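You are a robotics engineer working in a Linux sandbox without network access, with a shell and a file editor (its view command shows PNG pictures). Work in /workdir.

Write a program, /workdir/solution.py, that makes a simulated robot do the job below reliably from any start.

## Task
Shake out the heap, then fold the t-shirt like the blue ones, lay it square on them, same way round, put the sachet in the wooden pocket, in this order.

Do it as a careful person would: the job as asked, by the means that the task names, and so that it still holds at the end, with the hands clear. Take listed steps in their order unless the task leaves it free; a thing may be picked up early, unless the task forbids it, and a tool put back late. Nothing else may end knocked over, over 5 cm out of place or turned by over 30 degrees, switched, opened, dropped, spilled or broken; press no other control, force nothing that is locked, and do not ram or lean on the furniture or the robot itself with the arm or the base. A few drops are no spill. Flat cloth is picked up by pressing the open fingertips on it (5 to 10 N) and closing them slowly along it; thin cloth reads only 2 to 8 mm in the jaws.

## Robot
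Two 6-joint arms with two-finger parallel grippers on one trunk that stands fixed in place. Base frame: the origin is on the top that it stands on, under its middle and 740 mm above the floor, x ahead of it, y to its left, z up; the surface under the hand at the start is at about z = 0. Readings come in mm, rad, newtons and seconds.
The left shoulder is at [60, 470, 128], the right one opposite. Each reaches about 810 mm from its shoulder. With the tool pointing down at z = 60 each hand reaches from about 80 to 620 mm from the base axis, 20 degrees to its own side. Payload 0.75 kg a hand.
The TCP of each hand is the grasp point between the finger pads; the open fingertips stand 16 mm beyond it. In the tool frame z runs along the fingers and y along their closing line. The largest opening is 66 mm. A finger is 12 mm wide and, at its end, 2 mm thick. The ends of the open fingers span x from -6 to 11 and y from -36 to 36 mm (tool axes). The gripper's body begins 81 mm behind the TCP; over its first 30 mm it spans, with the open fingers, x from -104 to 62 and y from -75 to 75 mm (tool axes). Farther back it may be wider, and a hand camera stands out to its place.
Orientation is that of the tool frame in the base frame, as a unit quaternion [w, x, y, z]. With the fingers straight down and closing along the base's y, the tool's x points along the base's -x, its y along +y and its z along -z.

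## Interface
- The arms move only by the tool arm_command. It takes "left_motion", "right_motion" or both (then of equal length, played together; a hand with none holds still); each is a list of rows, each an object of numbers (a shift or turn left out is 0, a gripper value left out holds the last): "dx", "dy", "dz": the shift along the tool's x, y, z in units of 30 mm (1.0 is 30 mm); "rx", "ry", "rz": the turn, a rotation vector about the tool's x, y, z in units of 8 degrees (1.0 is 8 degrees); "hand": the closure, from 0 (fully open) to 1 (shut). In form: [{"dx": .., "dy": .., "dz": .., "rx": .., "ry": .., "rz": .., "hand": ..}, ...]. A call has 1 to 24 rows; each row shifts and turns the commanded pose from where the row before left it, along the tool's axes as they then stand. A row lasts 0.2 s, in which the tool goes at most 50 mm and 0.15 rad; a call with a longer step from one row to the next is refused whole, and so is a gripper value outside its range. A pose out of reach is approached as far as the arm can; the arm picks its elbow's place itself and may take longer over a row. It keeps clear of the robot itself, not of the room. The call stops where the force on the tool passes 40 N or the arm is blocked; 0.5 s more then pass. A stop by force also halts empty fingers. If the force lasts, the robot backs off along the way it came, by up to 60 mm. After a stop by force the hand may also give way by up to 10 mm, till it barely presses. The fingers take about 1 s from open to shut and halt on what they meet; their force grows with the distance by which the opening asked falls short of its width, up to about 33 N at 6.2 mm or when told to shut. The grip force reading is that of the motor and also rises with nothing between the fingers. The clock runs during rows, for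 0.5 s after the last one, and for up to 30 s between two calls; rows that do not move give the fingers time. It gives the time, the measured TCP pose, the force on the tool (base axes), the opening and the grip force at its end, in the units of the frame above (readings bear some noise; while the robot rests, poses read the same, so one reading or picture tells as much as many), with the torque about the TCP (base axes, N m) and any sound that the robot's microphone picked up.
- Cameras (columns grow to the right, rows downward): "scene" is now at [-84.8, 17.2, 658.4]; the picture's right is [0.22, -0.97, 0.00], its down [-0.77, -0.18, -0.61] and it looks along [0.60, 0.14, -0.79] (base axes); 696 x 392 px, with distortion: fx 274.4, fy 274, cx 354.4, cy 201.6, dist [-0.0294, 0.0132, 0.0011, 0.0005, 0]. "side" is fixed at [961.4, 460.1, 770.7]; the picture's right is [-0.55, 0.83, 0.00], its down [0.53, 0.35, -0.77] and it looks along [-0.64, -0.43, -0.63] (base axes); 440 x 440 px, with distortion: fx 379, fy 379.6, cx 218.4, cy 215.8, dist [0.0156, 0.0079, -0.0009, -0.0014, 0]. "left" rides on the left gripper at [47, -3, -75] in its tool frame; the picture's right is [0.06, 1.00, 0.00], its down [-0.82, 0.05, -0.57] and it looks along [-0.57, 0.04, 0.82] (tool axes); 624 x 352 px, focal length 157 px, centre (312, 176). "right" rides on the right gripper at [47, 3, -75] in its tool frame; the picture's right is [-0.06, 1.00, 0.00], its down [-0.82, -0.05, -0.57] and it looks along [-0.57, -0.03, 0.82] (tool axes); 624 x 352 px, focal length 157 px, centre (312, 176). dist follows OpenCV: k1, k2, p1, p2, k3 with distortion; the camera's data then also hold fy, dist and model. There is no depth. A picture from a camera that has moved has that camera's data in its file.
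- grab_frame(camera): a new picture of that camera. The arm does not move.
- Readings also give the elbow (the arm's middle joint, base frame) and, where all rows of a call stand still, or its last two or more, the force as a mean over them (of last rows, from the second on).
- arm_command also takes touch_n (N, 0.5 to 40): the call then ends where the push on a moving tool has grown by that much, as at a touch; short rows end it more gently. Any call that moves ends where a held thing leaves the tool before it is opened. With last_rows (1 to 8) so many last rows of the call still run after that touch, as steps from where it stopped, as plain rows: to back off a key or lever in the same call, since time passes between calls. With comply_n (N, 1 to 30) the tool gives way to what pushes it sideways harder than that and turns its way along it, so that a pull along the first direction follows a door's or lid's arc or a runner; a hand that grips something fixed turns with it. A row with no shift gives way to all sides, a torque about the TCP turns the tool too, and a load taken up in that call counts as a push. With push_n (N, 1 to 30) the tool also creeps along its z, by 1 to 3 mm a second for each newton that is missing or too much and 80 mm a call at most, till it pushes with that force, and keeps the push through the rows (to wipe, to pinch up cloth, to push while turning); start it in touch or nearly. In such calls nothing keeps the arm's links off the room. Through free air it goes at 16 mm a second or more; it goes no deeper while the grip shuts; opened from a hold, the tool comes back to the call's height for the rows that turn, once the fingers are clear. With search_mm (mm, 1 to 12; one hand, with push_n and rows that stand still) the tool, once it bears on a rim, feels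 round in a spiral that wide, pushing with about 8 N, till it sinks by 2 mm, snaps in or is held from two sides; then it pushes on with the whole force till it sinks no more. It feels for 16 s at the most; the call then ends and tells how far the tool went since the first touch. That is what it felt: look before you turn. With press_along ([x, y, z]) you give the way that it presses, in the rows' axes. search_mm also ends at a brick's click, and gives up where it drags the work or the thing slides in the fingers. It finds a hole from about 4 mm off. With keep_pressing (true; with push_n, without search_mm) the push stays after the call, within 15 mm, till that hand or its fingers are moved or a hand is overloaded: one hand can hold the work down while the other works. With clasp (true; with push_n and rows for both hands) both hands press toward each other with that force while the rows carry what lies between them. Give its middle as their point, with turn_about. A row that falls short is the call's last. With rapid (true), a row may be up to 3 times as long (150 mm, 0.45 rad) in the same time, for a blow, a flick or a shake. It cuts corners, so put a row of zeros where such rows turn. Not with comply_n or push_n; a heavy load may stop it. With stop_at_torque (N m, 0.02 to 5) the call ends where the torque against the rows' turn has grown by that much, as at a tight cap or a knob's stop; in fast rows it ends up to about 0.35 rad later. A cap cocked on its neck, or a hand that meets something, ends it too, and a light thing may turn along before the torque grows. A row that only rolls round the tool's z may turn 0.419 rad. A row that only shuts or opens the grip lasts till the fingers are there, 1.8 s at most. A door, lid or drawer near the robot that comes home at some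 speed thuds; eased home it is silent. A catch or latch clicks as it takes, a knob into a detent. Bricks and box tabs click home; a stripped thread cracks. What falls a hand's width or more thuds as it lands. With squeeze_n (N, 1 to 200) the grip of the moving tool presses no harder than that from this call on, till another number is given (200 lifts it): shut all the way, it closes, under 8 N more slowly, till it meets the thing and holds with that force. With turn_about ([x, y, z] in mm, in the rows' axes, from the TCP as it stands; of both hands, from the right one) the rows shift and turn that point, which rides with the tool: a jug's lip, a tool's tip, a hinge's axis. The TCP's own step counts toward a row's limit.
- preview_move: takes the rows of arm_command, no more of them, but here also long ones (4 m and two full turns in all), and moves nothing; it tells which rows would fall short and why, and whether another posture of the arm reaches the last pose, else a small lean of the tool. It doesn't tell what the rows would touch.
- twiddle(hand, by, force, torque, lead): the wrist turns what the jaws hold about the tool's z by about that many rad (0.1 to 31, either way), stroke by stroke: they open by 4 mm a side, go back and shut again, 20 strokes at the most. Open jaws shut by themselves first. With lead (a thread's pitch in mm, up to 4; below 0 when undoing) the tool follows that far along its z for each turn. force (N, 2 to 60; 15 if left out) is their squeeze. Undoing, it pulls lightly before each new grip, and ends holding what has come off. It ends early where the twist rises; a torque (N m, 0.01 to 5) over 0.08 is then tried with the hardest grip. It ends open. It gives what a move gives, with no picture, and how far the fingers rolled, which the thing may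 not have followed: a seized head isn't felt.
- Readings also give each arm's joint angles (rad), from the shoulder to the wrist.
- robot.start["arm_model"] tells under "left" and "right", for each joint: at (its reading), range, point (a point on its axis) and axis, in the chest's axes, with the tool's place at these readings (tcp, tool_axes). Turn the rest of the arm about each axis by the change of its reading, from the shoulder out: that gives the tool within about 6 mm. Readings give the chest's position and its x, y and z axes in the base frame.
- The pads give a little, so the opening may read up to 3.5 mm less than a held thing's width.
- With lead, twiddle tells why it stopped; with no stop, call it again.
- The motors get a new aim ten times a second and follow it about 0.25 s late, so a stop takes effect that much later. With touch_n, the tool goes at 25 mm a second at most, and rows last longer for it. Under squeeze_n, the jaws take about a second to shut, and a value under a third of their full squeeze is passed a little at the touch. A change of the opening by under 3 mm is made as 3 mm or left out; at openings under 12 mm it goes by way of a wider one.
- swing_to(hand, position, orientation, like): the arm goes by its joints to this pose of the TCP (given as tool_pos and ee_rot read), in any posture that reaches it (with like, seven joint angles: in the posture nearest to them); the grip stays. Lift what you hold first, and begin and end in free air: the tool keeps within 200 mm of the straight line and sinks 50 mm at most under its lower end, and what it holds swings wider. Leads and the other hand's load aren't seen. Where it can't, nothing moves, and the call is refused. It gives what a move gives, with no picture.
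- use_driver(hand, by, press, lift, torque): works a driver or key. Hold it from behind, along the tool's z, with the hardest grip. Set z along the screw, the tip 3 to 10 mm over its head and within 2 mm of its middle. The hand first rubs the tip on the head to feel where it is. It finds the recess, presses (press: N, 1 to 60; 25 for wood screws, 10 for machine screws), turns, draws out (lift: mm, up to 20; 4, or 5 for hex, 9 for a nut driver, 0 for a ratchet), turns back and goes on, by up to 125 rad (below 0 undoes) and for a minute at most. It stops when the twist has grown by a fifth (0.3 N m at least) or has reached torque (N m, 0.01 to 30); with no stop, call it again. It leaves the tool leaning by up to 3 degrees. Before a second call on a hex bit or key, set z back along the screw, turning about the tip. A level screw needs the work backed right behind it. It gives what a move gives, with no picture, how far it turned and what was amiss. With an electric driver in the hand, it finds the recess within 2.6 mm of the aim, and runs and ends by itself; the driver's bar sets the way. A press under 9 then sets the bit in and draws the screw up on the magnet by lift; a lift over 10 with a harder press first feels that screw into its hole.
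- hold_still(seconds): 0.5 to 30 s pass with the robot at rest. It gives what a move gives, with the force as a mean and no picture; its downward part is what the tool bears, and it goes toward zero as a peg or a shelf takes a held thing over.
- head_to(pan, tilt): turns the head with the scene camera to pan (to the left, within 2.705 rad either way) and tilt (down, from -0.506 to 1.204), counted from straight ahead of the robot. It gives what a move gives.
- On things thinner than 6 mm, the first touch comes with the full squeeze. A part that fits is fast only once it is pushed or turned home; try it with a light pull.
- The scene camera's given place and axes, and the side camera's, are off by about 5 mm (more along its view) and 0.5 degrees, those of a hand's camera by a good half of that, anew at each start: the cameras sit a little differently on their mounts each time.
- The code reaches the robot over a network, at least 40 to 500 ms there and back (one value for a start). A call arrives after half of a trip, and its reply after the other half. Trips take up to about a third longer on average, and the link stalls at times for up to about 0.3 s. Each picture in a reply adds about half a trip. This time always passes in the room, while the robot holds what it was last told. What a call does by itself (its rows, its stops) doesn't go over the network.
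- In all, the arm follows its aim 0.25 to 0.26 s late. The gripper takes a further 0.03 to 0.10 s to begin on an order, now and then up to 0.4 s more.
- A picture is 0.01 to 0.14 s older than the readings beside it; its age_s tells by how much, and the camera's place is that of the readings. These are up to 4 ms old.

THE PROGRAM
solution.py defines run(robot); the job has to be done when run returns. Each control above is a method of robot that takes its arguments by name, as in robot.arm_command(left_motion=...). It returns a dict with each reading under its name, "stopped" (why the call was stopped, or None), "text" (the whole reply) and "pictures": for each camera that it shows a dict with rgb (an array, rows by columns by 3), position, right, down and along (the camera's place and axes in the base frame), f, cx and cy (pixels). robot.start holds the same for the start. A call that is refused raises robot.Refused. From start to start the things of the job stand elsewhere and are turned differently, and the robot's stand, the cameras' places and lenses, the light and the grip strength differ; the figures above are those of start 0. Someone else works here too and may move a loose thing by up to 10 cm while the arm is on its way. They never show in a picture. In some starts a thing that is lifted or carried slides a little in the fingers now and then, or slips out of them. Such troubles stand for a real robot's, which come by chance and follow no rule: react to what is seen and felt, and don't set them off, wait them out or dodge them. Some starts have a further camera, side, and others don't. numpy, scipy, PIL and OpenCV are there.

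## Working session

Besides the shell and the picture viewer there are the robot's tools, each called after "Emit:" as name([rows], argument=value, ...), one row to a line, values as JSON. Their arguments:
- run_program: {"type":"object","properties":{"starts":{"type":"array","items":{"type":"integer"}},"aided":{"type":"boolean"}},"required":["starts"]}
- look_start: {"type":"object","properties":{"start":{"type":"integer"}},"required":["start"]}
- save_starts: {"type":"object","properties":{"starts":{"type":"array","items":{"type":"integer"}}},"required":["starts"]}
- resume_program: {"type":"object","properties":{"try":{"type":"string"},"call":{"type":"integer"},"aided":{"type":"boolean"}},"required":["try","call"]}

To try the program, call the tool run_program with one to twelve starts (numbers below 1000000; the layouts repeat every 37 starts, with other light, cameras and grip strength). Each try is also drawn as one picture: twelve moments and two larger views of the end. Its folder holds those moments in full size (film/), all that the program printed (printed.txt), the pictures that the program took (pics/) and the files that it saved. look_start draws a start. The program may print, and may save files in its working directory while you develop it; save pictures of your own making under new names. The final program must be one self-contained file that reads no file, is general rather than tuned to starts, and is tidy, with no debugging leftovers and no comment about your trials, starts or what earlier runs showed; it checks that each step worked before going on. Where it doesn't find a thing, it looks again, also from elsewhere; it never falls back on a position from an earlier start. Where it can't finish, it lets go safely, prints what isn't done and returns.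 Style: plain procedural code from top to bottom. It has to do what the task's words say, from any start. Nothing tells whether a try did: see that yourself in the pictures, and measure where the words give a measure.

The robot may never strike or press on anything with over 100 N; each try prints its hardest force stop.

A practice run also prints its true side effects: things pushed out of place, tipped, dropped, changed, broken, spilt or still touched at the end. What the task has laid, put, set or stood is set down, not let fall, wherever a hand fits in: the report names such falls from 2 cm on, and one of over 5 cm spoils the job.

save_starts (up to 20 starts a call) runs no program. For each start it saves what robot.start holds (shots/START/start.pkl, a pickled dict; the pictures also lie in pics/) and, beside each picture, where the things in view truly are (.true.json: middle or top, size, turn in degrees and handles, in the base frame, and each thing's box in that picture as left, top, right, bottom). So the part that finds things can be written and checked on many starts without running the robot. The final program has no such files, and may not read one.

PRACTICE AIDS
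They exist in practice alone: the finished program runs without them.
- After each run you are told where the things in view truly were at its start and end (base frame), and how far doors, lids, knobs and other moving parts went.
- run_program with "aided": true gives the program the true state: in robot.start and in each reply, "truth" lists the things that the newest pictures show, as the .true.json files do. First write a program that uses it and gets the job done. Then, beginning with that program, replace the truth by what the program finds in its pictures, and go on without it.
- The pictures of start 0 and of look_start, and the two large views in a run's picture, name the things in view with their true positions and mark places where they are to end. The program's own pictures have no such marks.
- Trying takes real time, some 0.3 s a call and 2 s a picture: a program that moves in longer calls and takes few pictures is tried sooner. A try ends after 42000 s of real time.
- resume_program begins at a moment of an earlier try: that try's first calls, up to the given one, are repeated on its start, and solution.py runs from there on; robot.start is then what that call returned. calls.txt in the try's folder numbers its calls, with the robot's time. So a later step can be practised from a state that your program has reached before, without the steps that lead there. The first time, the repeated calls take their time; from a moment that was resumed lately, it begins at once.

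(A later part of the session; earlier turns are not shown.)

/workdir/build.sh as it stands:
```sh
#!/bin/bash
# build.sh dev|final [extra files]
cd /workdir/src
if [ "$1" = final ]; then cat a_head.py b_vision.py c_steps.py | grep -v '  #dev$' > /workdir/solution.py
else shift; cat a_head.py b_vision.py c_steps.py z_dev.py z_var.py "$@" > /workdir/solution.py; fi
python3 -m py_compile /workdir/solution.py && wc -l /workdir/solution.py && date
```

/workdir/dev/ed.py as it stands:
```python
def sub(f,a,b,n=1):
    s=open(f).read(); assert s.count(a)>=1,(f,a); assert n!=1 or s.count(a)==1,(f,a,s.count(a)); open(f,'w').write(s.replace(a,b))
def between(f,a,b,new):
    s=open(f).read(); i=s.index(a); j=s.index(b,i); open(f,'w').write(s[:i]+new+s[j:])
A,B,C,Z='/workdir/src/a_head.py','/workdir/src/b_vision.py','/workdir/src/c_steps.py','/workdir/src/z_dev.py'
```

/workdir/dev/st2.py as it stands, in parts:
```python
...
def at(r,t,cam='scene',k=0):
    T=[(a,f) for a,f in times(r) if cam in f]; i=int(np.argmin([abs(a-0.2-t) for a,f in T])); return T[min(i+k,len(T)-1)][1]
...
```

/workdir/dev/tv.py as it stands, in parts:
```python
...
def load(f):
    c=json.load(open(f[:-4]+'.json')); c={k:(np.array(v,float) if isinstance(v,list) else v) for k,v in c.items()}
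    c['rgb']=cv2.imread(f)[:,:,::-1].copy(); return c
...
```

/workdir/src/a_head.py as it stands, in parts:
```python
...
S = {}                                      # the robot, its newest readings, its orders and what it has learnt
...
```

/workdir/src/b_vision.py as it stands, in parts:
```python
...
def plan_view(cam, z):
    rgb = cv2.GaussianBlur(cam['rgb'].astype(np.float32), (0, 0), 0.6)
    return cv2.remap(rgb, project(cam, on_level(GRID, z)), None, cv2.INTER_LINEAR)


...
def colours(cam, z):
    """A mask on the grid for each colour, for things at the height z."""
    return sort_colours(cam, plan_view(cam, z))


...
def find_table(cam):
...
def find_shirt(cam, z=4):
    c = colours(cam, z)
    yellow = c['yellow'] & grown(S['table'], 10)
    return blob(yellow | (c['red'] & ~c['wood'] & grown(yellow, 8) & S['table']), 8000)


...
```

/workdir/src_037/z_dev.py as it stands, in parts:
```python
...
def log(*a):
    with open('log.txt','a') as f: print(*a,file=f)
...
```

```bash
cd /workdir; sed -n 1,400p src/c_steps.py
```

```text
# Pinching cloth

def edge_grip(hand, inner, out, toward, width, tilt, pitch, follow):
    """A grip across an edge: one fingertip at inner on the cloth, the other width mm farther out and lower."""
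    middle, slope = inner + out * width / 2, np.tan(np.radians(pitch))
    head = heading(perp(out) * np.sign(perp(out) @ toward))
    R = leaning(hand, [on_level(middle, -8), on_level(middle + 8 * along(head), 50)], head, tilt,
                (heading(-out), pitch))
    return {'middle': middle, 'R': R, 'span': width * np.hypot(1, slope), 'rise': width / 2 * slope,
            'draw': -out * (follow * width + 4 * give(hand, middle)),
            'peek': along(head) * max(0, 14 - 50 * R[:2, 2] @ along(head)) + 38 * slope * out}


def corner_target(corner, ahead, aside, grip, toward):
    """The target for a pinch at a corner whose edges face ahead and aside."""
    inner = corner - grip[0] * ahead - grip[1] * aside
    return inner, along(grip[2]) @ (ahead, aside), toward, [(aside, grip[1]), (ahead, grip[0])]


def give(hand, p):
    """By how many mm the arm yields to a newton there."""
    return (distance(hand, p) / 460) ** 2


def hover(grips, z):
    """Hold the open hands over their grips so that their cameras see them."""
    ways = {}
    for hand, grip in grips.items():
        p = grip['middle'] + grip['peek']
        ways[hand] = [way(hand, 0.85 * p + 0.15 * aim(hand)[:2], z + 55, grip['R'], closure(grip['span']), FAST),
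                      way(hand, p, z, grip['R'])]
    go(ways)


def press_and_shut(grips, surface):
    """Press the open fingertips down till the force shows it, and close them slowly along the table."""
    level = {hand: max(surface, grip['rise']) for hand, grip in grips.items()}
    go({hand: [point(grip['middle'], level[hand] + 18, grip['R'], closure(grip['span']))]
        for hand, grip in grips.items()}, 14)
    log('   lag', {h: np.round(lag(h), 1) for h in grips}, 'F', {h: force(h)[2] for h in grips})  #dev
    ways = {}
    for hand, grip in grips.items():
        p, off = grip['middle'], np.clip(lag(hand), -6, (6, 6, 8))
        z = level[hand] - off[2] - 4 * give(hand, p) + 12 * norm(grip['R'][:2, 2])
        ways[hand] = [point(p - off[:2] - 1.5 * along(bearing(hand, p)), z, grip['R'])]
    for _ in range(5):
        play(route(ways, 9))
        show('down', ways)  #dev
        ways = {hand: [point(p, p[2] - min(9 - force(hand)[2], 6) * give(hand, p), R)]
                for hand, (p, R) in S['aim'].items() if hand in grips and force(hand)[2] < 6.5}
        if not ways:
            break
    paths = {}
    for hand, grip in grips.items():
        p, R = S['aim'][hand]
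        p = p - (0, 0, np.interp(force(hand)[2], (3, 12, 17, 25), (8, 0, 0, -3.5)) * give(hand, p))
        draw = on_level(grip['draw'], -grip['rise'])
        paths[hand] = [(p, R, S['closed'][hand])] + [(p + draw * k, R, 1.) for k in (0.1, 0.35, 0.65, 0.85, 0.93, 1)]
        S['pinched'][hand] = grip['middle'], R
    S['squeeze'] = 30
    play(paths)
    S['squeeze'] = 200
    if any(holds(hand) and S['reading'][hand + '_grip_force'] < 10 for hand in grips):
        set_fingers(grips, 1.)
    show('pinch', grips)  #dev


def poor_grips(grips, least, together=False):
    """Open the hands that hold less cloth than that, or all of them if they work too closely to try again singly."""
    poor = [hand for hand in grips if not holds(hand) or opening(hand) < least]
    paths = {}
    for hand in grips if poor and together else poor:
        p, R = on_level(aim(hand), measured(hand)[0][2] + 9), S['aim'][hand][1]
        paths[hand] = [(p, R, 1.), (p, R, 1.), (p, R, closure(grips[hand]['span']))]
    if paths:
        log('   MISSED', list(paths))  #dev
        play(paths)
    return list(paths)


def pinch_edges(shirt, targets, pitch=4., tilts=(0, 0), surface=2., follow=0.35, thick=1.55, together=False):
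    """Pinch the shirt next to its outline. Gives the pinched points as the scene camera would place them.

    A target is the inner fingertip's place, the way to the outer one, roughly the way that the hand faces, and the way
    and distance to each edge close by.
    """
    todo, pinched = list(targets), {}
    for deeper, gap, steeper, least in ((0, 9, 0, thick), (4, 5, -4, 0.8 * thick), (8, 9, 3, 0)):
        grips, inward = {}, {}
        for hand in todo:
            inner, out, toward, edges = targets[hand]
            width = min((far + deeper) / max(normal @ out, 0.1) for normal, far in edges) + gap
            inward[hand] = -deeper * sum(normal for normal, _ in edges)
            grips[hand] = edge_grip(hand, inner + S['offset'][hand] + inward[hand], out, toward, width,
                                    tilts[HANDS.index(hand)], pitch + steeper, follow)
        hover(grips, surface + 38)
        for hand, grip in grips.items():
            inner, _, _, edges = targets[hand]
            cam, planned = hand_picture(hand), inner + S['offset'][hand]
            c, rely = colours(cam, surface + 1.5), reliance(cam, surface)
            seen = planned + rely @ match_shirt(hand, c, shirt, inner, 0.13 + 0.03 * surface)
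            S['offset'][hand] = seen - inner
            S['offsets'][hand].append(seen - inner)
            for normal, far in edges:
                log('   edge', hand, edge_along(c, seen + far * normal, normal, 16 + 2 * deeper), 'rely', round(np.trace(rely) - 1, 2))  #dev
                seen = seen + rely @ normal * (edge_along(c, seen + far * normal, normal, 16 + 2 * deeper) or 0)
            grip['middle'] = grip['middle'] + seen - planned
            pinched[hand] = seen - S['offset'][hand] + inward[hand]
        press_and_shut(grips, surface)
        todo = poor_grips(grips, least, together)
        if not todo:
            return pinched
    raise RuntimeError('the fingers get no hold of the t-shirt')


def put_back():
    """After a mishap near the table: take what a hand still holds back to where it was pinched, and let go."""
    ways = {}
    for hand in filter(holds, HANDS):
        p, R = S['pinched'][hand]
        height = 12 + min(0.3 * norm(aim(hand)[:2] - p), 90)
        ways[hand] = [way(hand, (aim(hand)[:2] + p) / 2, max(height, aim(hand)[2] / 2), R), way(hand, p, 10, R)]
    if ways:
        play(route(ways, 28))
    let_go(HANDS)


def put_down():
    """After a mishap in the air: draw what is still held out on the table, and let go. Gives where the hands did."""
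    high = [hand for hand in HANDS if holds(hand) and aim(hand)[2] > 60]
    if len(high) < 2:
        let_go([hand for hand in HANDS if hand not in high], 40)
    if not high:
        return None
    if len(high) == 2:
        half = norm(aim('left') - aim('right')) / 2
        stations = (480, half, -55, 440, 55), (370, half, -55, 250, 40), (190, half, -55, 20, 20)
    else:
        stations = (430, 70, 0, 510, 70), (520, 35, 0, 510, 70), (325, 100, -35, 265, 45), (130, 170, -70, 20, 20)
    ways = {hand: [aloft(hand, aim(hand), max(aim(hand)[2], 400), 55)]
            + [aloft(hand, (x, y + SIDE[hand] * out), z, tilt) for x, out, y, z, tilt in stations] for hand in high}
    play(route(ways))
    held = np.array([aim(hand)[:2] for hand in high])
    let_go(high, 34)
    return held


# Shaking out

def choose_place(cam, shirt, half_shape, best_x, xs):
    """Where on the table a shape, given by one half, lies clear of the other things."""
    c = colours(cam, 0)
    things = solid_part(c['wood'] | c['blue'] | c['purple'], 6) & ~grown(shirt, 8)
    spots = np.array([(x, y) for x in xs for y in range(-130, 46, 5)], float)
    shape = np.array([(u, s * v) for u, v in half_shape for s in (-1, 1)], float)
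    room = sample(clearance(things | ~S['table']), spots[:, None] + shape).min(1)
    best = (np.minimum(room, 24) - np.abs(spots - (best_x, -50)) @ (0.2, 0.15)).argmax()
    log('   place', spots[best], 'room', round(float(room[best])))  #dev
    return spots[best]


def plain_grip(hand, p, out, level=0.):
    """A grip with both fingertips on the cloth, near an end of it that faces out."""
    return {'middle': p, 'out': out, 'span': 36, 'rise': 0, 'draw': -4 * out, 'peek': 0,
            'R': leaning(hand, [on_level(p, level - 8), on_level(p, level + 110)], bearing(hand, p), 24)}


def pinch_heap(ends, takers):
    """Pinch ends of the heap; takers tells which hand takes which end."""
    def grip_at(hand, p):
        return plain_grip(hand, p, unit(ends[takers[hand]] - ends[1 - takers[hand]]))

    grips = {hand: grip_at(hand, ends[k] - 12 * unit(ends[k] - ends[1 - k])) for hand, k in takers.items()}
    for depth, least in (13, 1.85), (19, 1.5), (26, 0):
        hover(grips, 70)
        for hand, grip in grips.items():
            c = colours(hand_picture(hand), 5)
            cloth = c['yellow'] & c['seen'] & around(grip['middle'], 55)
            insist(cloth.sum() < 25 and 'the heap is not where it was seen')
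            inside = -clearance(c['yellow'] | ~c['seen'])[cloth]
            points = GRID[cloth][inside >= min(depth, inside.max())]
            outmost = points @ grip['out'] - 0.35 * norm(points - grip['middle'], axis=1)
            grips[hand] = grip_at(hand, points[outmost.argmax()])
        press_and_shut(grips, 3.)
        grips = {hand: grips[hand] for hand in poor_grips(grips, least)}
        if not grips:
            return
    raise RuntimeError('the fingers get no hold of the heap')


def draw_nearer(ends, k):
    """One hand draws the end of the heap that the other one cannot reach toward that hand."""
    hand, toward = HANDS[1 - k], -along(bearing(HANDS[k], ends[k]))
    pinch_heap(ends, {hand: k})
    p, R = S['aim'][hand]
    carry({hand: [raised(hand, 45), way(hand, p[:2] + 90 * toward, 45, R), way(hand, p[:2] + 120 * toward, 14, R)]}, 30)
    let_go([hand], 34)


def spread_heap(cam, shirt, ends, half):
    """Lift the heap by its ends, stretch and shake it, and draw it out toward the robot. Gives where it was let go."""
    x0, y0 = choose_place(cam, shirt, [(0, 235), (40, 215), (90, 165), (200, 165), (325, 165)], 165, range(135, 200, 5))
    pinch_heap(ends, {'left': 0, 'right': 1})

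    def held(hand, x, z, tilt):
        return aloft(hand, vec(x, y0 + SIDE[hand] * half), z, tilt)

    carry({hand: [raised(hand, 90), aloft(hand, (held(hand, 380, 450, 55)[0] + aim(hand)) / 2, 290, 40),
                  held(hand, 380, 450, 55)] for hand in HANDS})
    while half < 220 and force('right')[1] - force('left')[1] < 7:
        half += 18
        carry({hand: [held(hand, 380, 450, 55)] for hand in HANDS})
    log('   stretched', half)  #dev
    half -= 4
    shake(2)
    carry({hand: [held(hand, x0 + 390, 375, 55), held(hand, x0 + 240, 240, 40), held(hand, x0, 20, 20)]
           for hand in HANDS})
    let_go(HANDS, 34, {hand: vec(-12, 12 * SIDE[hand]) for hand in HANDS})
    return vec((x0, y0 + half), (x0, y0 - half))


def pinch_hem(shirt, hem, first):
    """Pinch the hem's corners, the left hand that with the index first. Gives half the span that keeps it taut."""
    across = unit(hem[1] - hem[0])
    pinch_edges(shirt, {hand: corner_target(hem[k], -perp(across), (2 * k - 1) * across, HEM_GRIP,
                                            along(0.7 * bearing(hand, hem[k])))
                        for hand, k in zip(HANDS, (first, 1 - first))}, 3, (15, 15), thick=1.85)
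    log('   hem span', round(norm(aim('left') - aim('right')) / 2 + 3), 'of', round(norm(hem[1] - hem[0]) / 2))  #dev
    return norm(aim('left') - aim('right')) / 2 + 3


def lay_from_hem(cam, shirt, hem, first):
    """Hang the shirt from its hem, shake it, and draw it out flat toward the robot. Gives where it was let go."""
    shape = [(0, 160), (120, 160), (245, 195), (290, 215), (330, 230), (385, 135), (425, 55), (420, 0)]
    x0, y0 = choose_place(cam, shirt, shape, 120, range(95, 160, 5))
    half = pinch_hem(shirt, hem, first)

    def at(hand, x):
        return spot(vec(x0, y0, 2), hand, x - x0 + S['offset'][hand][0], half)

    def held(hand, x, z, tilt):
        return way(hand, at(hand, x), z, facing(-90 * SIDE[hand], min(tilt, 45)))

    carry({hand: [raised(hand, 70), held(hand, np.clip(hem[0, 0], 320, 460), 330, 50), held(hand, 460, 535, 72)]
           for hand in HANDS})
    shake(1)
    peek('side'); log('   tension', (force('right') - force('left'))[1] / 2)  #dev
    ways = {}
    for hand in HANDS:
        R = laying(hand, vec(0, 0, 0), HEM_GRIP[2], 12, 3)
        ways[hand] = [held(hand, 590, 440, 65), held(hand, 400, 290, 45), way(hand, at(hand, x0 + 90), 70, R),
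                      way(hand, at(hand, x0 + 18), 4, R, None, 30)]
    carry(ways)
    let_go(HANDS, 24, {hand: 24 * along((180 - HEM_GRIP[2]) * SIDE[hand]) for hand in HANDS})
    return np.array([at(hand, x0) for hand in HANDS])


def lay_crosswise(shirt, hem):
    """Lay the shirt down with one corner of its hem behind the other, so that the hands can change corners."""
    half = pinch_hem(shirt, hem, 0)
    stations = ((300, -55, 90, 240, 40), (350, -55, 90, 440, 55), (350, -110, 135, 440, 55), (350, -170, 180, 400, 55),
                (350, -90, 180, 220, 40), (350, 40, 180, 12, 20))
    carry({hand: [raised(hand, 70)] + [aloft(hand, vec(x, y) + SIDE[hand] * half * along(turn), z, tilt)
                                       for x, y, turn, z, tilt in stations] for hand in HANDS})
    let_go(HANDS, 24, {hand: vec(0, 20) for hand in HANDS})


def take_off_pile(p):
    """Pinch the shirt at p on the pile, lift it clear and draw it out on the table. Gives where it was let go."""
    grips = {'left': plain_grip('left', p + usual_offset(['left']), vec(0, 0), PILE_TOP)}
    hover(grips, PILE_TOP + 70)
    press_and_shut(grips, PILE_TOP + 14)
    carry({'left': [raised('left', 200, 25), aloft('left', p, 470, 55)]})
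    return put_down()


def shake_out():
    """Work on the shirt till it lies flat, front down, with its hem toward the robot. Gives its mask and frame."""
    moves, held = [None], None
    for moves_left in range(14, -1, -1):
        cam, shirt = search('t-shirt', find_shirt)
        last = next(move for move in moves[::-1] if move != 'mishap')
        misfit, hem = find_hem(shirt, held if last == 'spread' else ())
        straight = misfit < (4 if moves_left > 6 else 5.5)
        frame = flat_frame(shirt, hem) if straight else None
        note('shake out', moves, 'hem', round(misfit, 1), 'area', shirt.sum() * CELL ** 2, 'print', shows_print(cam, shirt))  #dev
        if frame is not None and not shows_print(cam, shirt):
            return shirt, frame
        insist(not moves_left and 'the t-shirt does not come to lie flat')
        area, on_pile = shirt.sum() * CELL ** 2, cloth_on_pile(cam)
        lies_open = area > 115000 and misfit < 8
        ends = sleeve_ends(shirt, hem) if lies_open else far_ends(cam, shirt) if held is None else new_ends(shirt, held)
        stretch = list(map(distance, HANDS, ends))
        by_hem = area > 70000 and misfit < 8 if last in ('spread', 'crosswise') else lies_open and straight
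        if by_hem:
            first = hem[:, 0 if last == 'crosswise' else 1].argmax()
            stuck = moves[-2:] == ['mishap'] * 2 or (moves[-3:] == ['hem'] * 3 and frame is None)
            by_hem = not stuck and max(map(distance, HANDS, hem[[first, 1 - first]])) < 735
        try:
            if on_pile is not None:
                move, held = 'put down', take_off_pile(on_pile)
            elif by_hem and frame is not None:
                move, held = 'crosswise', lay_crosswise(shirt, hem)
            elif by_hem:
                move, held = 'hem', lay_from_hem(cam, shirt, hem, first)
            elif max(stretch) > 735:
                move = 'nearer'
                draw_nearer(ends, np.argmax(stretch))
            else:
                half = 185 if held is None and area < 36000 else min(185, norm(ends[0] - ends[1]) / 2)
                move, held = 'spread', spread_heap(cam, shirt, ends, half)
        except RuntimeError:
            mishap()  #dev
            laid = put_down()
            move, held = ('mishap', held) if laid is None else ('put down', laid)
        moves.append(move)


# Folding

def held_at(hand, frame, u, v, z, pace=None):
    """A waypoint for the pinched point of the shirt."""
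    return way(hand, spot(frame, hand, u, v) + S['offset'][hand], z, S['pinched'][hand][1], None, pace)


def fold_over(hand, frame, u, v, line, top):
    """Carry the pinched point from its place on the flat shirt over the line to the mirror image of that place."""
    pivot = line + 5
    arc = [(pivot, 4) + 0.93 * (v - pivot) * along(angle) for angle in (40, 70, 105, 135)]
    end = 2 * pivot - v
    log('   fold', hand, np.round(S['start'][hand]), np.round([u, v]), round(end))  #dev
    carry({hand: [held_at(hand, frame, u, *p, 28) for p in arc + [(end + 14, top + 10)]]
           + [held_at(hand, frame, u, end, top, 15)]})
    let_go([hand], 22, {hand: -22 * outward(frame, hand)})


def slack(edge):
    """How far a point of the outline lies from its place on the flat shirt; a sleeve may be pleated or turned in."""
    if edge[0] < 200:
        return vec(0, 0)
    return 0.75 * (CUFF - edge) if edge[0] < CUFF[0] + 19 else vec(-12, 8)


def fold_edges(shirt, frame, edges, bite, line, tops):
    """Pinch the sides at edges, draw them out flat, and fold first the left and then the right one over the line."""
    pinched = pinch_edges(shirt, {hand: (spot(frame, hand, u, v - bite), outward(frame, hand), along(frame[2]),
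                                         [(outward(frame, hand), bite)]) for hand, (u, v) in edges.items()})
    flat = {hand: to_frame(p, frame) * (1, SIDE[hand]) + slack(edges[hand]) for hand, p in pinched.items()}
    S['start'] = {hand: to_frame(p, frame) * (1, SIDE[hand]) for hand, p in pinched.items()}  #dev
    carry({hand: [held_at(hand, frame, u, v, 10)] for hand, (u, v) in flat.items()}, 14)
    if len(edges) == 2:
        u, v = flat['right']
        p, R = held_at('right', frame, u, v - 0.04 * (v - line), 0.25 * (v - line))[:2]
        carry({'right': [way('right', p, p[2] + 3, tipped(R, frame[2] + 90, 25))]}, 28)
    for hand, top in zip(HANDS, tops):
        if hand in edges:
            fold_over(hand, frame, *flat[hand], line, top)


def waist(edge):
    return vec(55, reach_at(edge, 55))


def cuff(edge):
    """The place for the fingers on a sleeve's end."""
    sleeve = edge[(edge[:, 0] > 235) & (edge[:, 0] < 365)]
    insist(len(sleeve) == 0 and 'the t-shirt has left its place')
    u = min(sleeve[sleeve[:, 1] > sleeve[:, 1].max() - 3, 0].mean() - 16, 325)
    return vec(u, reach_at(edge, u))


def fold_in_sides(shirt, frame):
    """Fold in the sides at the hem, at the sleeves, and at the hem again if it has opened. Gives the shirt's mask."""
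    at_waist, at_cuff = (waist, 16, WAIST_LINE, (7, 7)), (cuff, 18, CUFF_LINE, (9, 13))
    for find, bite, line, tops in at_waist, at_cuff, at_waist:
        for tries_left in (3, 2, 1, 0):
            edges = {hand: find(half_outline(shirt, frame, hand)) for hand in HANDS}
            note('sides', find.__name__, {h: np.round(e) for h, e in edges.items()})  #dev
            edges = {hand: edge for hand, edge in edges.items() if edge[1] > 119}
            if not edges:
                break
            insist(not tries_left and 'a side of the t-shirt does not stay folded')
            try:
                fold_edges(shirt, frame, edges, bite, line, tops)
                shirt = look_at_shirt()
            except RuntimeError:
                mishap()  #dev
                put_back()
                before, shirt = shirt, look_at_shirt()
                if abs(shirt.sum() / before.sum() - 1) < 0.04:
                    frame = frame + on_level(GRID[shirt].mean(0) - GRID[before].mean(0), 0)
    return shirt


def end_corners(shirt, frame, end, grip):
    """Targets at the corners of the near (-1) or far (1) end of the shirt, once its sides are folded in."""
    targets = {}
    for hand in HANDS:
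        u = ends_at(shirt, frame, 60 * SIDE[hand], 4)[end > 0]
        v = np.clip(reach_at(half_outline(shirt, frame, hand), u - end * (grip[0] + 10)), 68, 112)
```

```bash
cd /workdir; sed -n 400,800p src/c_steps.py; cat src/z_dev.py
```

```text
        v = np.clip(reach_at(half_outline(shirt, frame, hand), u - end * (grip[0] + 10)), 68, 112)
        u = ends_at(shirt, frame, (v - grip[1]) * SIDE[hand], 3)[end > 0]
        log('   corner', hand, round(u), round(v))  #dev
        out = outward(frame, hand)
        targets[hand] = corner_target(spot(frame, hand, u, v), end * along(frame[2]), out, grip, -out)
    return targets


def near_tilts(frame):
    """The tilts that keep both hands, at the near corners of the shirt, clear of each other and the robot's post."""
    return np.clip(vec(2, 0) - vec(0.2, -0.2) * frame[1], 2, 16)


def hem_middle(shirt, frame):
    """The middle of the folded shirt's near end."""
    u = np.mean([ends_at(shirt, frame, v, 10)[0] for v in (-60, 60)])
    left, right = (np.mean([reach_at(half_outline(shirt, frame, hand), u + k) for k in (20, 35, 50)]) for hand in HANDS)
    return vec(u, (left - right) / 2)


def fold_shoulders(shirt, frame):
    """Pinch both shoulders, draw the shirt clear of the robot's post, and carry them over the hem."""
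    hem = hem_middle(shirt, frame)
    drag = vec(np.clip(207 - place(hem, frame)[0], 0, 100), 0)
    pinched = pinch_edges(shirt, end_corners(shirt, frame, 1, SHOULDER_GRIP), 3.5, (24, 24), 3., 0.4, 1.85)
    start = {hand: to_frame(p, frame) for hand, p in pinched.items()}
    first, half = dict(S['aim']), (start['left'] - start['right'])[1] / 2 + STRETCH
    shoulders = (start['left'] + start['right']) / 2 + drag

    def arc(angles, hem):
        lower = vec(*place(hem, frame), frame[2] + heading(shoulders - hem))
        ways = {hand: [] for hand in HANDS}
        for hand, tilt in zip(HANDS, near_tilts(frame)):
            p0 = place(start[hand] + drag + (8, STRETCH * SIDE[hand]), frame) + S['offset'][hand]
            p1 = place(LANDING + (0, half * SIDE[hand]), lower) + usual_offset([hand])
            last = laying(hand, lower, SHOULDER_GRIP[2], tilt + 9, 22)
            for angle in angles:
                back, up = along(angle)
                R = tipped(blend(first[hand][1], last, (1 - back) / 2), frame[2] - 90 * SIDE[hand], 12 * up)
                ways[hand].append(way(hand, p0 + (p1 - p0) * (1 - back) / 2, 14 + min(165 * up, PEEL_HEIGHT), R, None,
                                      30 if 0 < angle < 165 else 20))
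        carry(ways)

    log('   hem', np.round(hem), 'drag', np.round(drag), start, half)  #dev
    arc((0, 25, 50, 75), hem + drag)
    shirt = find_shirt(picture('scene'))
    insist(shirt is None and 'the t-shirt has left its place')
    log('   hem now', np.round(hem_middle(shirt, frame))); peek('side')  #dev
    arc((95, 115, 135, 155, 170, 180), np.clip(hem_middle(shirt, frame), hem + drag - 40, hem + drag + 40))
    show('landed'); peek('side')  #dev
    let_go(HANDS, 24, {hand: 22 * along(frame[2] + (180 - SHOULDER_GRIP[2]) * SIDE[hand]) for hand in HANDS})


def fold_in_half(shirt, frame):
    """Gives the folded shirt's mask and frame."""
    for _ in range(3):
        frame = centred(shirt, vec(*GRID[shirt].mean(0), frame[2]), -185, 170)[0]
        note('strip', np.round(frame, 1), np.round(ends_at(shirt, frame, 0, 80)), [(u, *(round(reach_at(half_outline(shirt, frame, h), u - 210)) for h in HANDS)) for u in range(20, 400, 40)])  #dev
        try:
            fold_shoulders(shirt, frame)
        except RuntimeError:
            mishap()  #dev
            put_back()
        shirt = look_at_shirt()
        packet = folded_frame(shirt, frame)[0]
        lengths = [np.ptp(ends_at(shirt, packet, v, 10)) for v in (-50, 50)]
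        note('packet', np.round(lengths), np.round(ends_at(shirt, packet, 0, 70)))  #dev
        if all(-25 < length - PILE[0] < 55 for length in lengths):
            return shirt, packet
        insist(min(lengths) < 350 and 'the t-shirt is folded askew')
    raise RuntimeError('the shoulders do not stay on the hem')


# Moving the board

def work_place(board, shirt):
    """A free place for the board at which both hands reach the pile."""
    off_shirt, on_table = clearance(shirt), -clearance(S['table'])
    rim = np.array([p for k in np.linspace(-1, 1, 8) for s in (-1, 1) for p in ((k, s), (s, k))])
    rim = rim * BOARD / 2 + (BOARD_MIDDLE, 0)
    spots = np.array([(x, y) for x in range(120, 330, 10) for y in range(100, 460, 10)], float)

    def lack(distances, least):
        return np.maximum(least - distances.min(1), 0)

    best = (np.inf,)
    for turn in range(-50, 11, 5):
        edge = spots[:, None] + place(rim, vec(0, 0, turn))
        grips = spots[:, None] + place([(40, FOLD_SPAN), (40, -FOLD_SPAN), (305, -FOLD_SPAN)], vec(0, 0, turn))
        cost = 6 * (lack(sample(off_shirt, edge), 35) + lack(sample(on_table, edge), -10)
                    + lack(distance('left', edge), 135) + lack(norm(edge, axis=-1), 80))
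        cost += 3 * lack(distance('left', grips[:, :1]), 235)
        cost += np.maximum(distance('right', grips[:, 1:]) - (740, 710), 0).sum(1)
        cost += 0.04 * norm(spots - board[:2], axis=1) + 0.3 * abs(turn - board[2]) + 0.4 * abs(turn + 10)
        if cost.min() < best[0]:
            best = cost.min(), vec(*spots[cost.argmin()], turn)
    log('   work place', best)  #dev
    return best[1]


def is_at(board, goal, within):
    return norm(board[:2] - goal[:2]) < within and abs(board[2] - goal[2]) < 0.4 * within


def past_the_foot(board):
    """The board's frame, moved away from the left arm's foot if it is too close to that."""
    foot = to_frame(SHOULDER['left'], board) - (BOARD_MIDDLE, 0)
    gap = np.clip(foot, -BOARD / 2, BOARD / 2) - foot
    return vec(*place(unit(gap) * max(135 - norm(gap), 0), board), board[2])


def slide_board(board, goal, within):
    """Take the board by the side wall of its pocket and slide it to goal."""
    wall = (-4, -61)
    p = place(wall, board) + usual_offset()
    R = leaning('left', [on_level(p, 10)], board[2])
    go({'left': [way('left', p, 150, R, closure(50), FAST), way('left', p, 52, R)]})
    seen = match_board(hand_picture('left'), board, -1)
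    log('   board', np.round(board, 1), 'by hand', seen if seen is None else np.round(seen, 1))  #dev
    if seen is None:
        doubt('board', board)
        seen = board + on_level(usual_offset(), 0)
    off = np.clip(lag('left'), -8, 8)
    p = place(wall, seen) - 0.6 * off[:2]
    R = leaning('left', [on_level(p, 10)], seen[2])
    go({'left': [point(p, 36, R), point(p, 14 - off[2], R, None, 15)]})
    S['squeeze'] = 40
    set_fingers(['left'], 1., 5)
    show('wall', ['left'])  #dev
    insist(not 3 < opening('left') < 13 and 'the fingers have missed the pocket')
    shift, z, target = aim('left')[:2] - place(wall, board), aim('left')[2] + 6, goal
    for _ in range(3):
        stations = [*map(past_the_foot, np.linspace(S['board'], target, 2 + int(norm(target - S['board']) / 34))[1:-1]),
                    target]
        go({'left': [way('left', place(wall, at) + shift, z, rotation((0, 0, np.radians(at[2] - board[2]))) @ R)
                     for at in stations]}, 18, 0.05)
        S['board'] = target
        found = find_board(picture('scene'), goal)
        log('   at', found, 'goal', goal)  #dev
        if found is None or is_at(found, goal, 0.6 * within):
            break
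        target = target + np.clip(goal - found, (-25, -25, -12), (25, 25, 12))


def bring_board(goal, within):
    for tries_left in range(4, -1, -1):
        board = look_at_board()
        note('board', np.round(board, 1), 'goal', np.round(goal, 1))  #dev
        if is_at(board, goal, within):
            return board
        insist(not tries_left and 'the board does not go to its place')
        with suppress(RuntimeError):
            slide_board(board, goal, within)
        S['squeeze'] = 200
        let_go(['left'], max(26, opening('left')))


# Laying the folded shirt on the pile

def lead_fold(frame, level, grips, *stations):
    """Lead the held fold through stations: how far ahead of and above its place on a shirt at frame, and the pace."""
    turn = rotation((0, 0, np.radians(frame[2])))
    carry({hand: [way(hand, place(grip + (u, 0), frame), level + z, turn @ R, None, pace) for u, z, pace in stations]
           for hand, (grip, R) in grips.items()})
    log('   lag', {h: np.round(lag(h)) for h in HANDS}, 'w', [opening(h) for h in HANDS], 'T', round((force('right') - force('left'))[1] / 2, 1))  #dev


def pinch_fold(frame):
    """Pinch all layers at the last fold. Gives the shirt's frame, half its size, and the pinched points."""
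    S['offset'] = {hand: usual_offset([hand]) for hand in HANDS}
    for tries_left in (2, 1, 0):
        shirt = search('t-shirt', lambda cam: find_shirt(cam, 20))[1]
        frame, half = folded_frame(shirt, frame)
        ahead, targets = along(frame[2]), {}
        for hand in HANDS:
            u = ends_at(shirt, frame, FOLD_SPAN * SIDE[hand], 5)[1] - FOLD_BITE
            targets[hand] = spot(frame, hand, u, FOLD_SPAN), ahead, -outward(frame, hand), [(ahead, FOLD_BITE)]
        try:
            return frame, half, pinch_edges(shirt, targets, 8., FOLD_TILTS, 6., thick=3.4, together=True)
        except RuntimeError as trouble:
            mishap()  #dev
            put_back()
            insist(not tries_left and trouble)


def lift_by_fold(frame):
    """Lift the shirt by its last fold. Gives the hands' poses in the shirt's frame, and the way down.

    The way down leads from where the shirt hangs over its collar's place to where it lies drawn out.
    """
    frame, half, pinched = pinch_fold(frame)
    log('   half', np.round(half), 'frame', np.round(frame, 1), 'grips', {h: np.round(to_frame(p, frame)) for h, p in pinched.items()}); peek('side')  #dev
    shift = np.mean([measured(hand)[0][:2] - pinched[hand] for hand in HANDS], 0)
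    frame = frame + on_level(shift, 0)
    grips = {hand: (to_frame(measured(hand)[0], frame) + (0, STRETCH * SIDE[hand]),
                    rotation((0, 0, -np.radians(frame[2]))) @ S['aim'][hand][1]) for hand in HANDS}
    long = 2 * half[0] - FOLD_BITE + 8
    lead_fold(frame, 0, grips, (-4, 35, 20), (-25, 90, 28), (-65, 150, 30), (-110, long, 30),
              (-125, PILE_TOP + long + 25, 30))
    peek('side')  #dev
    return grips, [(-long - 22, long + 22, 30), (-long - 5, long - 12, 20), (45 - long, long - 45, 28),
                   (105 - long, long - 95, 28), (-45, 55, 28), (-12, 30, 20), (0, 18, 12)]


def make_room(frame):
    """Move the folded shirt to the right, out of the board's way. Gives its new frame."""
    goal = vec(290, -70, 0)
    grips, down = lift_by_fold(frame)
    lead_fold(goal, 0, grips, *down, (0, 14, 10))
    let_go(HANDS, 28, dict.fromkeys(HANDS, vec(18, 0)))
    return goal


def lay_on_pile(pile, frame):
    """Lift the folded shirt by its fold, set its collar on the pile's near end and draw it out over the pile."""
    goal = pile + on_level(usual_offset(), 0)
    grips, down = lift_by_fold(frame)
    for tries_left in (2, 1, 0):
        log('   hang pile', np.round(pile, 1), 'goal', np.round(goal, 1))  #dev
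        lead_fold(goal, PILE_TOP, grips, down[0])
        peek('side')  #dev
        lead_fold(goal, PILE_TOP, grips, *down[1:])
        off = off_pile(picture('scene'), pile)
        show('set'); log('   off', np.round(off)); peek('side')  #dev
        laid, goal = goal, vec(*place(-off, goal), goal[2])
        if not tries_left or (off[0] < 7 and abs(off[1]) < 9):
            break
        lead_fold(laid, PILE_TOP, grips, *down[4:1:-1], np.add(down[0], (22, 0, 0)))
    lead_fold(goal, PILE_TOP, grips, (0, 14, 10))
    peek('scene')  #dev
    let_go(HANDS, 28, dict.fromkeys(HANDS, 18 * along(pile[2])))


def lies_square(pile):
    """Whether the shirt has the pile's edges and size; its near and right faces show, and add to its outline."""
    shirt = search('t-shirt', lambda cam: find_shirt(cam, PILE_TOP + 14))[1]
    sides = [side_line(half_outline(shirt, pile, hand), -60, 85) @ (1, u) for hand in HANDS for u in (-60, 85)]
    off = np.r_[np.abs(ends_at(shirt, pile, 0, 70)) - PILE[0] / 2, np.array(sides) - PILE[1] / 2]
    note('on pile: near far left left right right', np.round(off))  #dev
    peek('side')  #dev
    off -= (9, 0, 0, 0, 8, 5)
    larger = off[[0, 2, 3]] + off[[1, 4, 5]]
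    return np.abs(off).max() < 22 and -33 < larger.min() and larger.max() < 27


def fold_onto_pile(may_refold):
    """Gives whether the shirt has come to lie square on the pile."""
    shirt, frame = shake_out()
    shirt = fold_in_sides(shirt, frame)
    shirt, frame = fold_in_half(shirt, frame)
    insist(may_refold and not is_neat(shirt, frame) and 'the t-shirt is not folded neatly')
    if frame[1] > 10:
        frame, shirt = make_room(frame), look_at_shirt()
    S['home'] = look_at_board()
    board = bring_board(work_place(S['home'], shirt), 22)
    pile = search('pile', lambda cam: find_pile(cam, board))[1]
    lay_on_pile(pile, frame)
    return lies_square(pile)


def return_board():
    if S['home'] is not None:
        bring_board(S['home'], 14)
        S['home'] = None


# The sachet

def take_sachet(hand, sachet, level):
    """Grip the sachet across its width. Gives how high the fingertips are over what it lies on."""
    head = max(sachet[2] + vec(-180, 0, 180), key=lambda a: along(a) @ along(0.6 * bearing(hand, sachet)))
    p = sachet[:2] + 22 * along(head)
    R = leaning(hand, [on_level(p, 0), on_level(p, 60)], head)
    go({hand: [way(hand, p, 150, R, 0., FAST), way(hand, p, level + 62, R)]})
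    seen = find_sachet(hand_picture(hand), around(sachet, 140))
    log('   sachet', np.round(sachet), 'by hand', seen if seen is None else np.round(seen))  #dev
    if seen is None:
        doubt('sachet', sachet)
        seen = sachet + on_level(usual_offset(), 0)
    R = leaning(hand, [on_level(seen, 0), on_level(seen, 60)], head + (seen[2] - head + 90) % 180 - 90)
    go({hand: [point(seen, level + 34, R)]})
    off = np.clip(lag(hand), -9, 9)
    go({hand: [point(seen[:2] - off[:2], level + 7 - off[2], R)]}, 16)
    S['squeeze'] = 9
    set_fingers([hand], 1., 2)
    show('sachet', [hand])  #dev
    insist(not 15 < opening(hand) < 50 and 'the fingers have missed the sachet')
    return measured(hand)[0][2] - level


def set_down(hand, p, R, z):
    """Lower the held sachet till it touches, which is when the fingertips are at about z, and let go."""
    carry({hand: [way(hand, p, z + 12, R)]}, 14)
    play(route({hand: [way(hand, p, z - lag(hand)[2] - 8, R)]}, 3), touch_n=5)
    show('set down', [hand])  #dev
    set_fingers([hand], closure(opening(hand) + 12), 3)
    go({hand: [raised(hand, aim(hand)[2] + 35, 20), raised(hand, 160, FAST), parked(hand)]})


def hand_across(height):
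    """Carry the sachet low over the table to where the left hand reaches it."""
    z, middle = aim('right')[2] + 16, vec(265, 15)
    carry({'right': [raised('right', z, 15), way('right', middle, z, facing(0))]}, 36)
    set_down('right', middle, facing(0), height)


def put_in_pocket(board, height):
    """Carry the sachet in from the side, just over the rim, and lower it where the hand's camera sees the pocket."""
    R, z = leaning('left', [on_level(board, 10)], board[2] - 90), height + 41

    def beside(v, level, pace=None):
        return way('left', place((-5, v), board), level, R, None, pace)

    carry({'left': [raised('left', z - 20, 15), beside(-230, z - 8), beside(-165, z)]}, 36)
    high = z - np.clip(lag('left')[2], -12, 0)
    carry({'left': [beside(-140, high, 15), beside(40, high)]}, 36)
    seen = match_board(hand_picture('left'), board, 1)
    log('   pocket', np.round(board, 1), 'by hand', seen if seen is None else np.round(seen, 1))  #dev
    expected = board + on_level(usual_offset(), 0)
    if seen is None or norm(seen[:2] - expected[:2]) > 20:
        seen = expected
    R = leaning('left', [on_level(seen, 10)], seen[2] - 90)
    carry({'left': [way('left', seen, z - 4, R)]}, 20)
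    set_down('left', seen[:2] - np.clip(lag('left')[:2], -8, 8), R, POCKET_FLOOR + height)


def stow_sachet():
    for moves_left in range(7, -1, -1):
        board = look_at_board()
        sachet = search('sachet', lambda cam: find_sachet(cam, grown(S['table'], 10)))[1]
        u, v = to_frame(sachet, board) - (8, 4)     # it is higher in the pocket, and so seems farther off
        note('sachet', np.round(sachet), 'in pocket frame', round(u), round(v))  #dev
        if abs(u) < 17 and abs(v) < 23:
            return
        insist(not moves_left and 'the sachet does not get into the pocket')
        hand = 'left' if distance('left', sachet) < 570 else 'right'
        height = 0
        try:
            height = take_sachet(hand, sachet, BOARD_TOP if abs(u) < 52 and abs(v) < BOARD[1] / 2 else 0)
            if hand == 'left':
                put_in_pocket(board, height)
            else:
                hand_across(height)
        except RuntimeError:
            mishap()  #dev
            if holds(hand):
                play(route({hand: [way(hand, aim(hand), height + 2, S['aim'][hand][1])]}, 7))
            let_go([hand], FULL_OPENING)


# The job

def run(robot):
    S.update(robot=robot, reading=robot.start, view=None, board=None, home=None, squeeze=200, pinched={},
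             adrift=set(), doubts=[],
             told=dict.fromkeys(HANDS, 200), closed=dict.fromkeys(HANDS, 0.),
             offset={hand: vec(0, 0) for hand in HANDS}, offsets={hand: [] for hand in HANDS})
    S['aim'] = {hand: measured(hand) for hand in HANDS}
    todo = ['fold the t-shirt and lay it on the pile', 'put the sachet in the pocket']
    try:
        park(HANDS)
        S['table'] = search('table', find_table)[1]
        look_at_board()
        for tries_left in (3, 2, 1, 0):
            try:
                if not fold_onto_pile(tries_left > 1):
                    insist(tries_left and 'the t-shirt does not lie square')
                    print('Not done: the t-shirt is on the pile, but its edges are not square with it.')
                break
            except RuntimeError as trouble:
                mishap()  #dev
                put_down()
                return_board()
                insist(not tries_left and trouble)
        todo[0] = 'slide the board back to its place'
        return_board()
        del todo[0]
        stow_sachet()
    except (RuntimeError, robot.Refused) as trouble:
        mishap()  #dev
        S['aim'] = {hand: measured(hand) for hand in HANDS}
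        put_down()
        print(f'Not done: {"; ".join(todo)}. Reason: {trouble}.')


# ---- development harness
import traceback
def log(*a):
    with open('log.txt','a') as f: print(*a,file=f)
def truth(name):
    for t in S.get('truth') or []:
        if t['name']==name: return t
def note(*a):
    t=truth('yellow t-shirt'); log('==',S['reading']['time_s'],*a)
    if t: log('      truth',{k:v for k,v in t.items() if k not in('name','box')})
    if a[0] in('board','sachet') or 'pile' in a[0]: log('      ',[{k:v for k,v in t.items() if k in('centre','top','yaw','tilt')} for t in S.get('truth') or [] if t['name'] in('wooden pocket','folded blue t-shirt','sachet')])
def show(tag,hands=HANDS):
    r=S['reading']; s=f"[{tag}] t={r['time_s']}"
    for h in hands: s+=f"\n    {h[0]} tip={np.round(measured(h)[0],1)} err={np.round(lag(h),1)} F={r[h+'_force']} w={r[h+'_gripper_width']} g={r[h+'_grip_force']}"
    log(s)
def mishap(): log('   MISHAP',traceback.format_exc().strip().splitlines()[-1]); show('mishap')
def picture(camera):
    r=S['robot'].grab_frame(camera=camera)
    if camera=='scene' and 'truth' in r: S['truth']=r['truth']
    return r['pictures'][camera]
def peek(*cams):
    for c in cams:
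        try: picture(c)
        except Exception: pass
    t=truth('yellow t-shirt')
    if 'scene' in cams and t: log('      truth',{k:v for k,v in t.items() if k not in('name','box')})
import contextlib
@contextlib.contextmanager
def suppress(e):
    try: yield
    except e: mishap()
class TimeUp(Exception): pass
_play=play
def play(paths,**o):
    if S['reading']['time_s']>S.get('cap',CAP): raise TimeUp
    return _play(paths,**o)
DROP=None; FLIP=0; STOP=0
_shake,_sp,_lc,_ls=shake,shows_print,lay_crosswise,lies_square
def shake(n):
    S['shakes']=S.get('shakes',0)+1
    if DROP and S['shakes']==DROP[0]: set_fingers([DROP[1]],0.6); log('forced drop'); raise RuntimeError('dropped')
    _shake(n)
def shows_print(cam,shirt): return True if FLIP and not S.get('flipped') else _sp(cam,shirt)
def lay_crosswise(*a): S['flipped']=1; return _lc(*a)
def lies_square(pile):
    r=_ls(pile)
    if DROP or FLIP or STOP: S['cap']=0
    return r
_run=run
def run(robot):
    S['truth']=robot.start.get('truth'); t=truth('linen board')
    if t:
        L=min(LAY,key=lambda s:np.hypot(LAY[s][0]-t['centre'][0],LAY[s][1]-t['centre'][1])); globals().update(VAR.get(L,{})); log('layout',L,VAR.get(L))
    try: _run(robot); log('end',S['reading']['time_s'])
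    except Exception: log(traceback.format_exc())
LAY={0: [430.0, 389.0], 1: [390.0, 378.0], 2: [362.0, 382.0], 3: [398.0, 306.0], 4: [390.0, 335.0], 5: [521.0, 327.0], 6: [340.0, 332.0], 7: [446.0, 345.0], 8: [475.0, 417.0], 9: [381.0, 461.0], 10: [445.0, 367.0], 11: [350.0, 351.0], 12: [352.0, 303.0], 13: [479.0, 438.0], 14: [393.0, 304.0], 15: [398.0, 337.0], 16: [359.0, 315.0], 17: [386.0, 348.0], 18: [506.0, 386.0], 19: [415.0, 345.0], 20: [465.0, 420.0], 21: [333.0, 342.0], 22: [432.0, 388.0], 23: [361.0, 385.0], 24: [339.0, 331.0], 25: [391.0, 446.0], 26: [469.0, 281.0], 27: [503.0, 453.0], 28: [487.0, 424.0], 29: [444.0, 427.0], 30: [627.0, 325.0], 31: [400.0, 372.0], 32: [416.0, 384.0], 33: [345.0, 322.0], 34: [356.0, 302.0], 35: [359.0, 483.0], 36: [378.0, 336.0]}
```

```bash
cd /workdir; cat /tmp/g2.py 2>/dev/null; ls /tmp/g*.py; grep -n "on pile\|Not done\|^end" runs/037_start144/log.txt runs/037_start144/printed.txt; ls runs/037_start144/pics | tail -40; cat dev/fin4.py; diff <(grep -n "glare" src_037/b_vision.py) <(grep -n glare src/b_vision.py); grep -n "'yellow':" src_037/b_vision.py
```

```text
import sys,glob,re,os; sys.path.insert(0,'/workdir/dev'); sys.path.insert(0,'/workdir')
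from tv import load
import numpy as np, cv2, solution as m
from multiprocessing import Pool
def f(p):
    try: cam=load(p)
    except Exception: return 0,0,p
    rgb=np.maximum(cam['rgb'],1).astype(np.float32)
    if 'scene' not in p: rgb[...,2]*=np.where(rgb[...,1]>247,rgb[...,2]/255,1); rgb[134:]=0
    if (rgb[...,0]>248).sum()<50: return 0,0,p
    cam['rgb']=rgb; v=m.plan_view(cam,4); level=np.log(v/m.table_grey(cam)+0.02); rg,gb=level[...,0]-level[...,1],level[...,1]-level[...,2]
    old=(np.exp(level.max(-1))>.16)&(gb>.24)&(gb>2.15*rg); new=m.sort_colours(cam,v)['yellow']
    return int(m.solid_part(old&~new,2).sum()*4),int(old.sum()*4),p
fs=[p for p in sorted(glob.glob('03[57]_*/pics/*.png')+glob.glob('025_*/pics/*.png')) if 'side' not in p]
with Pool(8) as P: R=P.map(f,fs,20)
R.sort(reverse=True); print(len(R))
seen=set()
for x in R[:200]:
    k=(x[2].split('/')[0],x[2].split('_')[-1])
    if k not in seen and x[0]>40: seen.add(k); print(x)
/tmp/g.py
/tmp/g2.py
runs/037_start144/log.txt:159:== 196.5 on pile: near far left left right right [111.  -2.   1.  -1.  15.   5.]
runs/037_start144/log.txt:206:end 272.6
runs/037_start144/printed.txt:1:Not done: the t-shirt is on the pile, but its edges are not square with it.
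135_side.json
135_side.png
137_scene.json
137_scene.png
139_scene.json
139_scene.png
140_side.json
140_side.png
141_scene.json
141_scene.png
143_left.json
143_left.png
147_scene.json
147_scene.png
149_scene.json
149_scene.png
150_scene.json
150_scene.png
151_scene.json
151_scene.png
153_right.json
153_right.png
159_scene.json
159_scene.png
160_scene.json
160_scene.png
162_right.json
162_right.png
173_scene.json
173_scene.png
174_scene.json
174_scene.png
176_left.json
176_left.png
183_left.json
183_left.png
190_scene.json
190_scene.png
191_scene.json
191_scene.png
"""fin4.py runs..: packet, hanging (side), on the pile from above, side crop"""
import sys,glob,re,os; sys.path.insert(0,'/workdir/dev'); sys.path.insert(0,'/workdir')
from tv import load
import numpy as np, cv2, solution as m
from st2 import times, at
from fin3 import view, crop, H
rows=[]
for r in sys.argv[1:]:
    L=open(r+'/log.txt').read(); g=re.findall(r'hang pile \[([^\]]*)\]',L); s=re.findall(r'frame \[([^\]]*)\] grips',L)
    if not g: continue
    pile=np.array(g[-1].split(),float); fr=np.array(s[-1].split(),float)
    tp=float(re.findall(r'== ([\d.]+) packet',L)[-1]); to=float(re.findall(r'== ([\d.]+) on pile',L)[-1])
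    row=[view(load(at(r,tp)),fr,20),view(load(at(r,to)),pile,62)]
    sd=[(t,f) for t,f in times(r) if 'side' in f and t<to+3]
    row.append(crop(load(sd[-1][1]),np.array([*pile[:2],45]),170) if sd else crop(load(at(r,to)),np.array([*pile[:2],45]),190))
    cv2.putText(row[0],r.split('start')[-1],(4,20),0,0.7,(0,0,255),2); rows+=row
n=int(os.environ.get('N',6))
while len(rows)%n: rows.append(rows[0]*0)
cv2.imwrite('/workdir/view/m.png',np.vstack([np.hstack(rows[i:i+n]) for i in range(0,len(rows),n)]))
2c2,4
< 57:    """A picture from a hand's camera, with its own fingers blacked out and the yellow deepened where glare pales it."""
---
> 42:    glare = (rgb[..., 0] > 248) & (rgb[..., 1] < 252)
> 43:    return {'yellow': (light > 0.16) & (gb > 0.24 + 0.18 * glare) & (gb > 2.15 * rg),
> 58:    """A picture from a hand's camera, with its own fingers blacked out and the yellow deepened where glare pales it."""
42:    return {'yellow': (light > 0.16) & (gb > 0.24) & (gb > 2.15 * rg),
```

```bash
cd /workdir; grep -n "hang pile" runs/037_start144/log.txt; python3 - <<'E'
import sys; sys.path.insert(0,'dev')
from ed import *
sub(B,"""    glare = (rgb[..., 0] > 248) & (rgb[..., 1] < 252)
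    return {'yellow': (light > 0.16) & (gb > 0.24 + 0.18 * glare) & (gb > 2.15 * rg),""","""    return {'yellow': (light > 0.16) & (gb > 0.24) & (gb > 2.15 * rg),""")
E
./build.sh dev; cd runs; cat > /tmp/g3.py <<'E'
import sys,glob,re,os; sys.path.insert(0,'/workdir/dev'); sys.path.insert(0,'/workdir')
from tv import load
import numpy as np, cv2, solution as m
from st2 import times, at
r='037_start144'
L=open(r+'/log.txt').read(); pile=np.array(re.findall(r'hang pile \[([^\]]*)\]',L)[-1].split(),float)
to=float(re.findall(r'== ([\d.]+) on pile',L)[-1]); f=at(r,to); print(f)
cam=load(f); m.S['table']=m.find_table(load(sorted(glob.glob(r+'/pics/*scene.png'))[1]))
v=m.plan_view(cam,64); c=m.colours(cam,64); sh=m.find_shirt(cam,64)
a=v.astype(np.uint8)[...,::-1].copy(); b=a.copy(); b[c['yellow']]=(0,0,255); d=a.copy(); d[sh]=(255,0,0)
im=np.hstack([x[300:600,40:300] for x in (a,b,d)]); cv2.imwrite('/workdir/view/m.png',cv2.resize(im,None,fx=2,fy=2))
E
python3 /tmp/g3.py
```

```text
150:   hang pile [348.1 209.5 -15.6] goal [338.8 207.1 -15.6]
1662 /workdir/solution.py
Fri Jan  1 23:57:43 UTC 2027
037_start144/pics/139_scene.png
```

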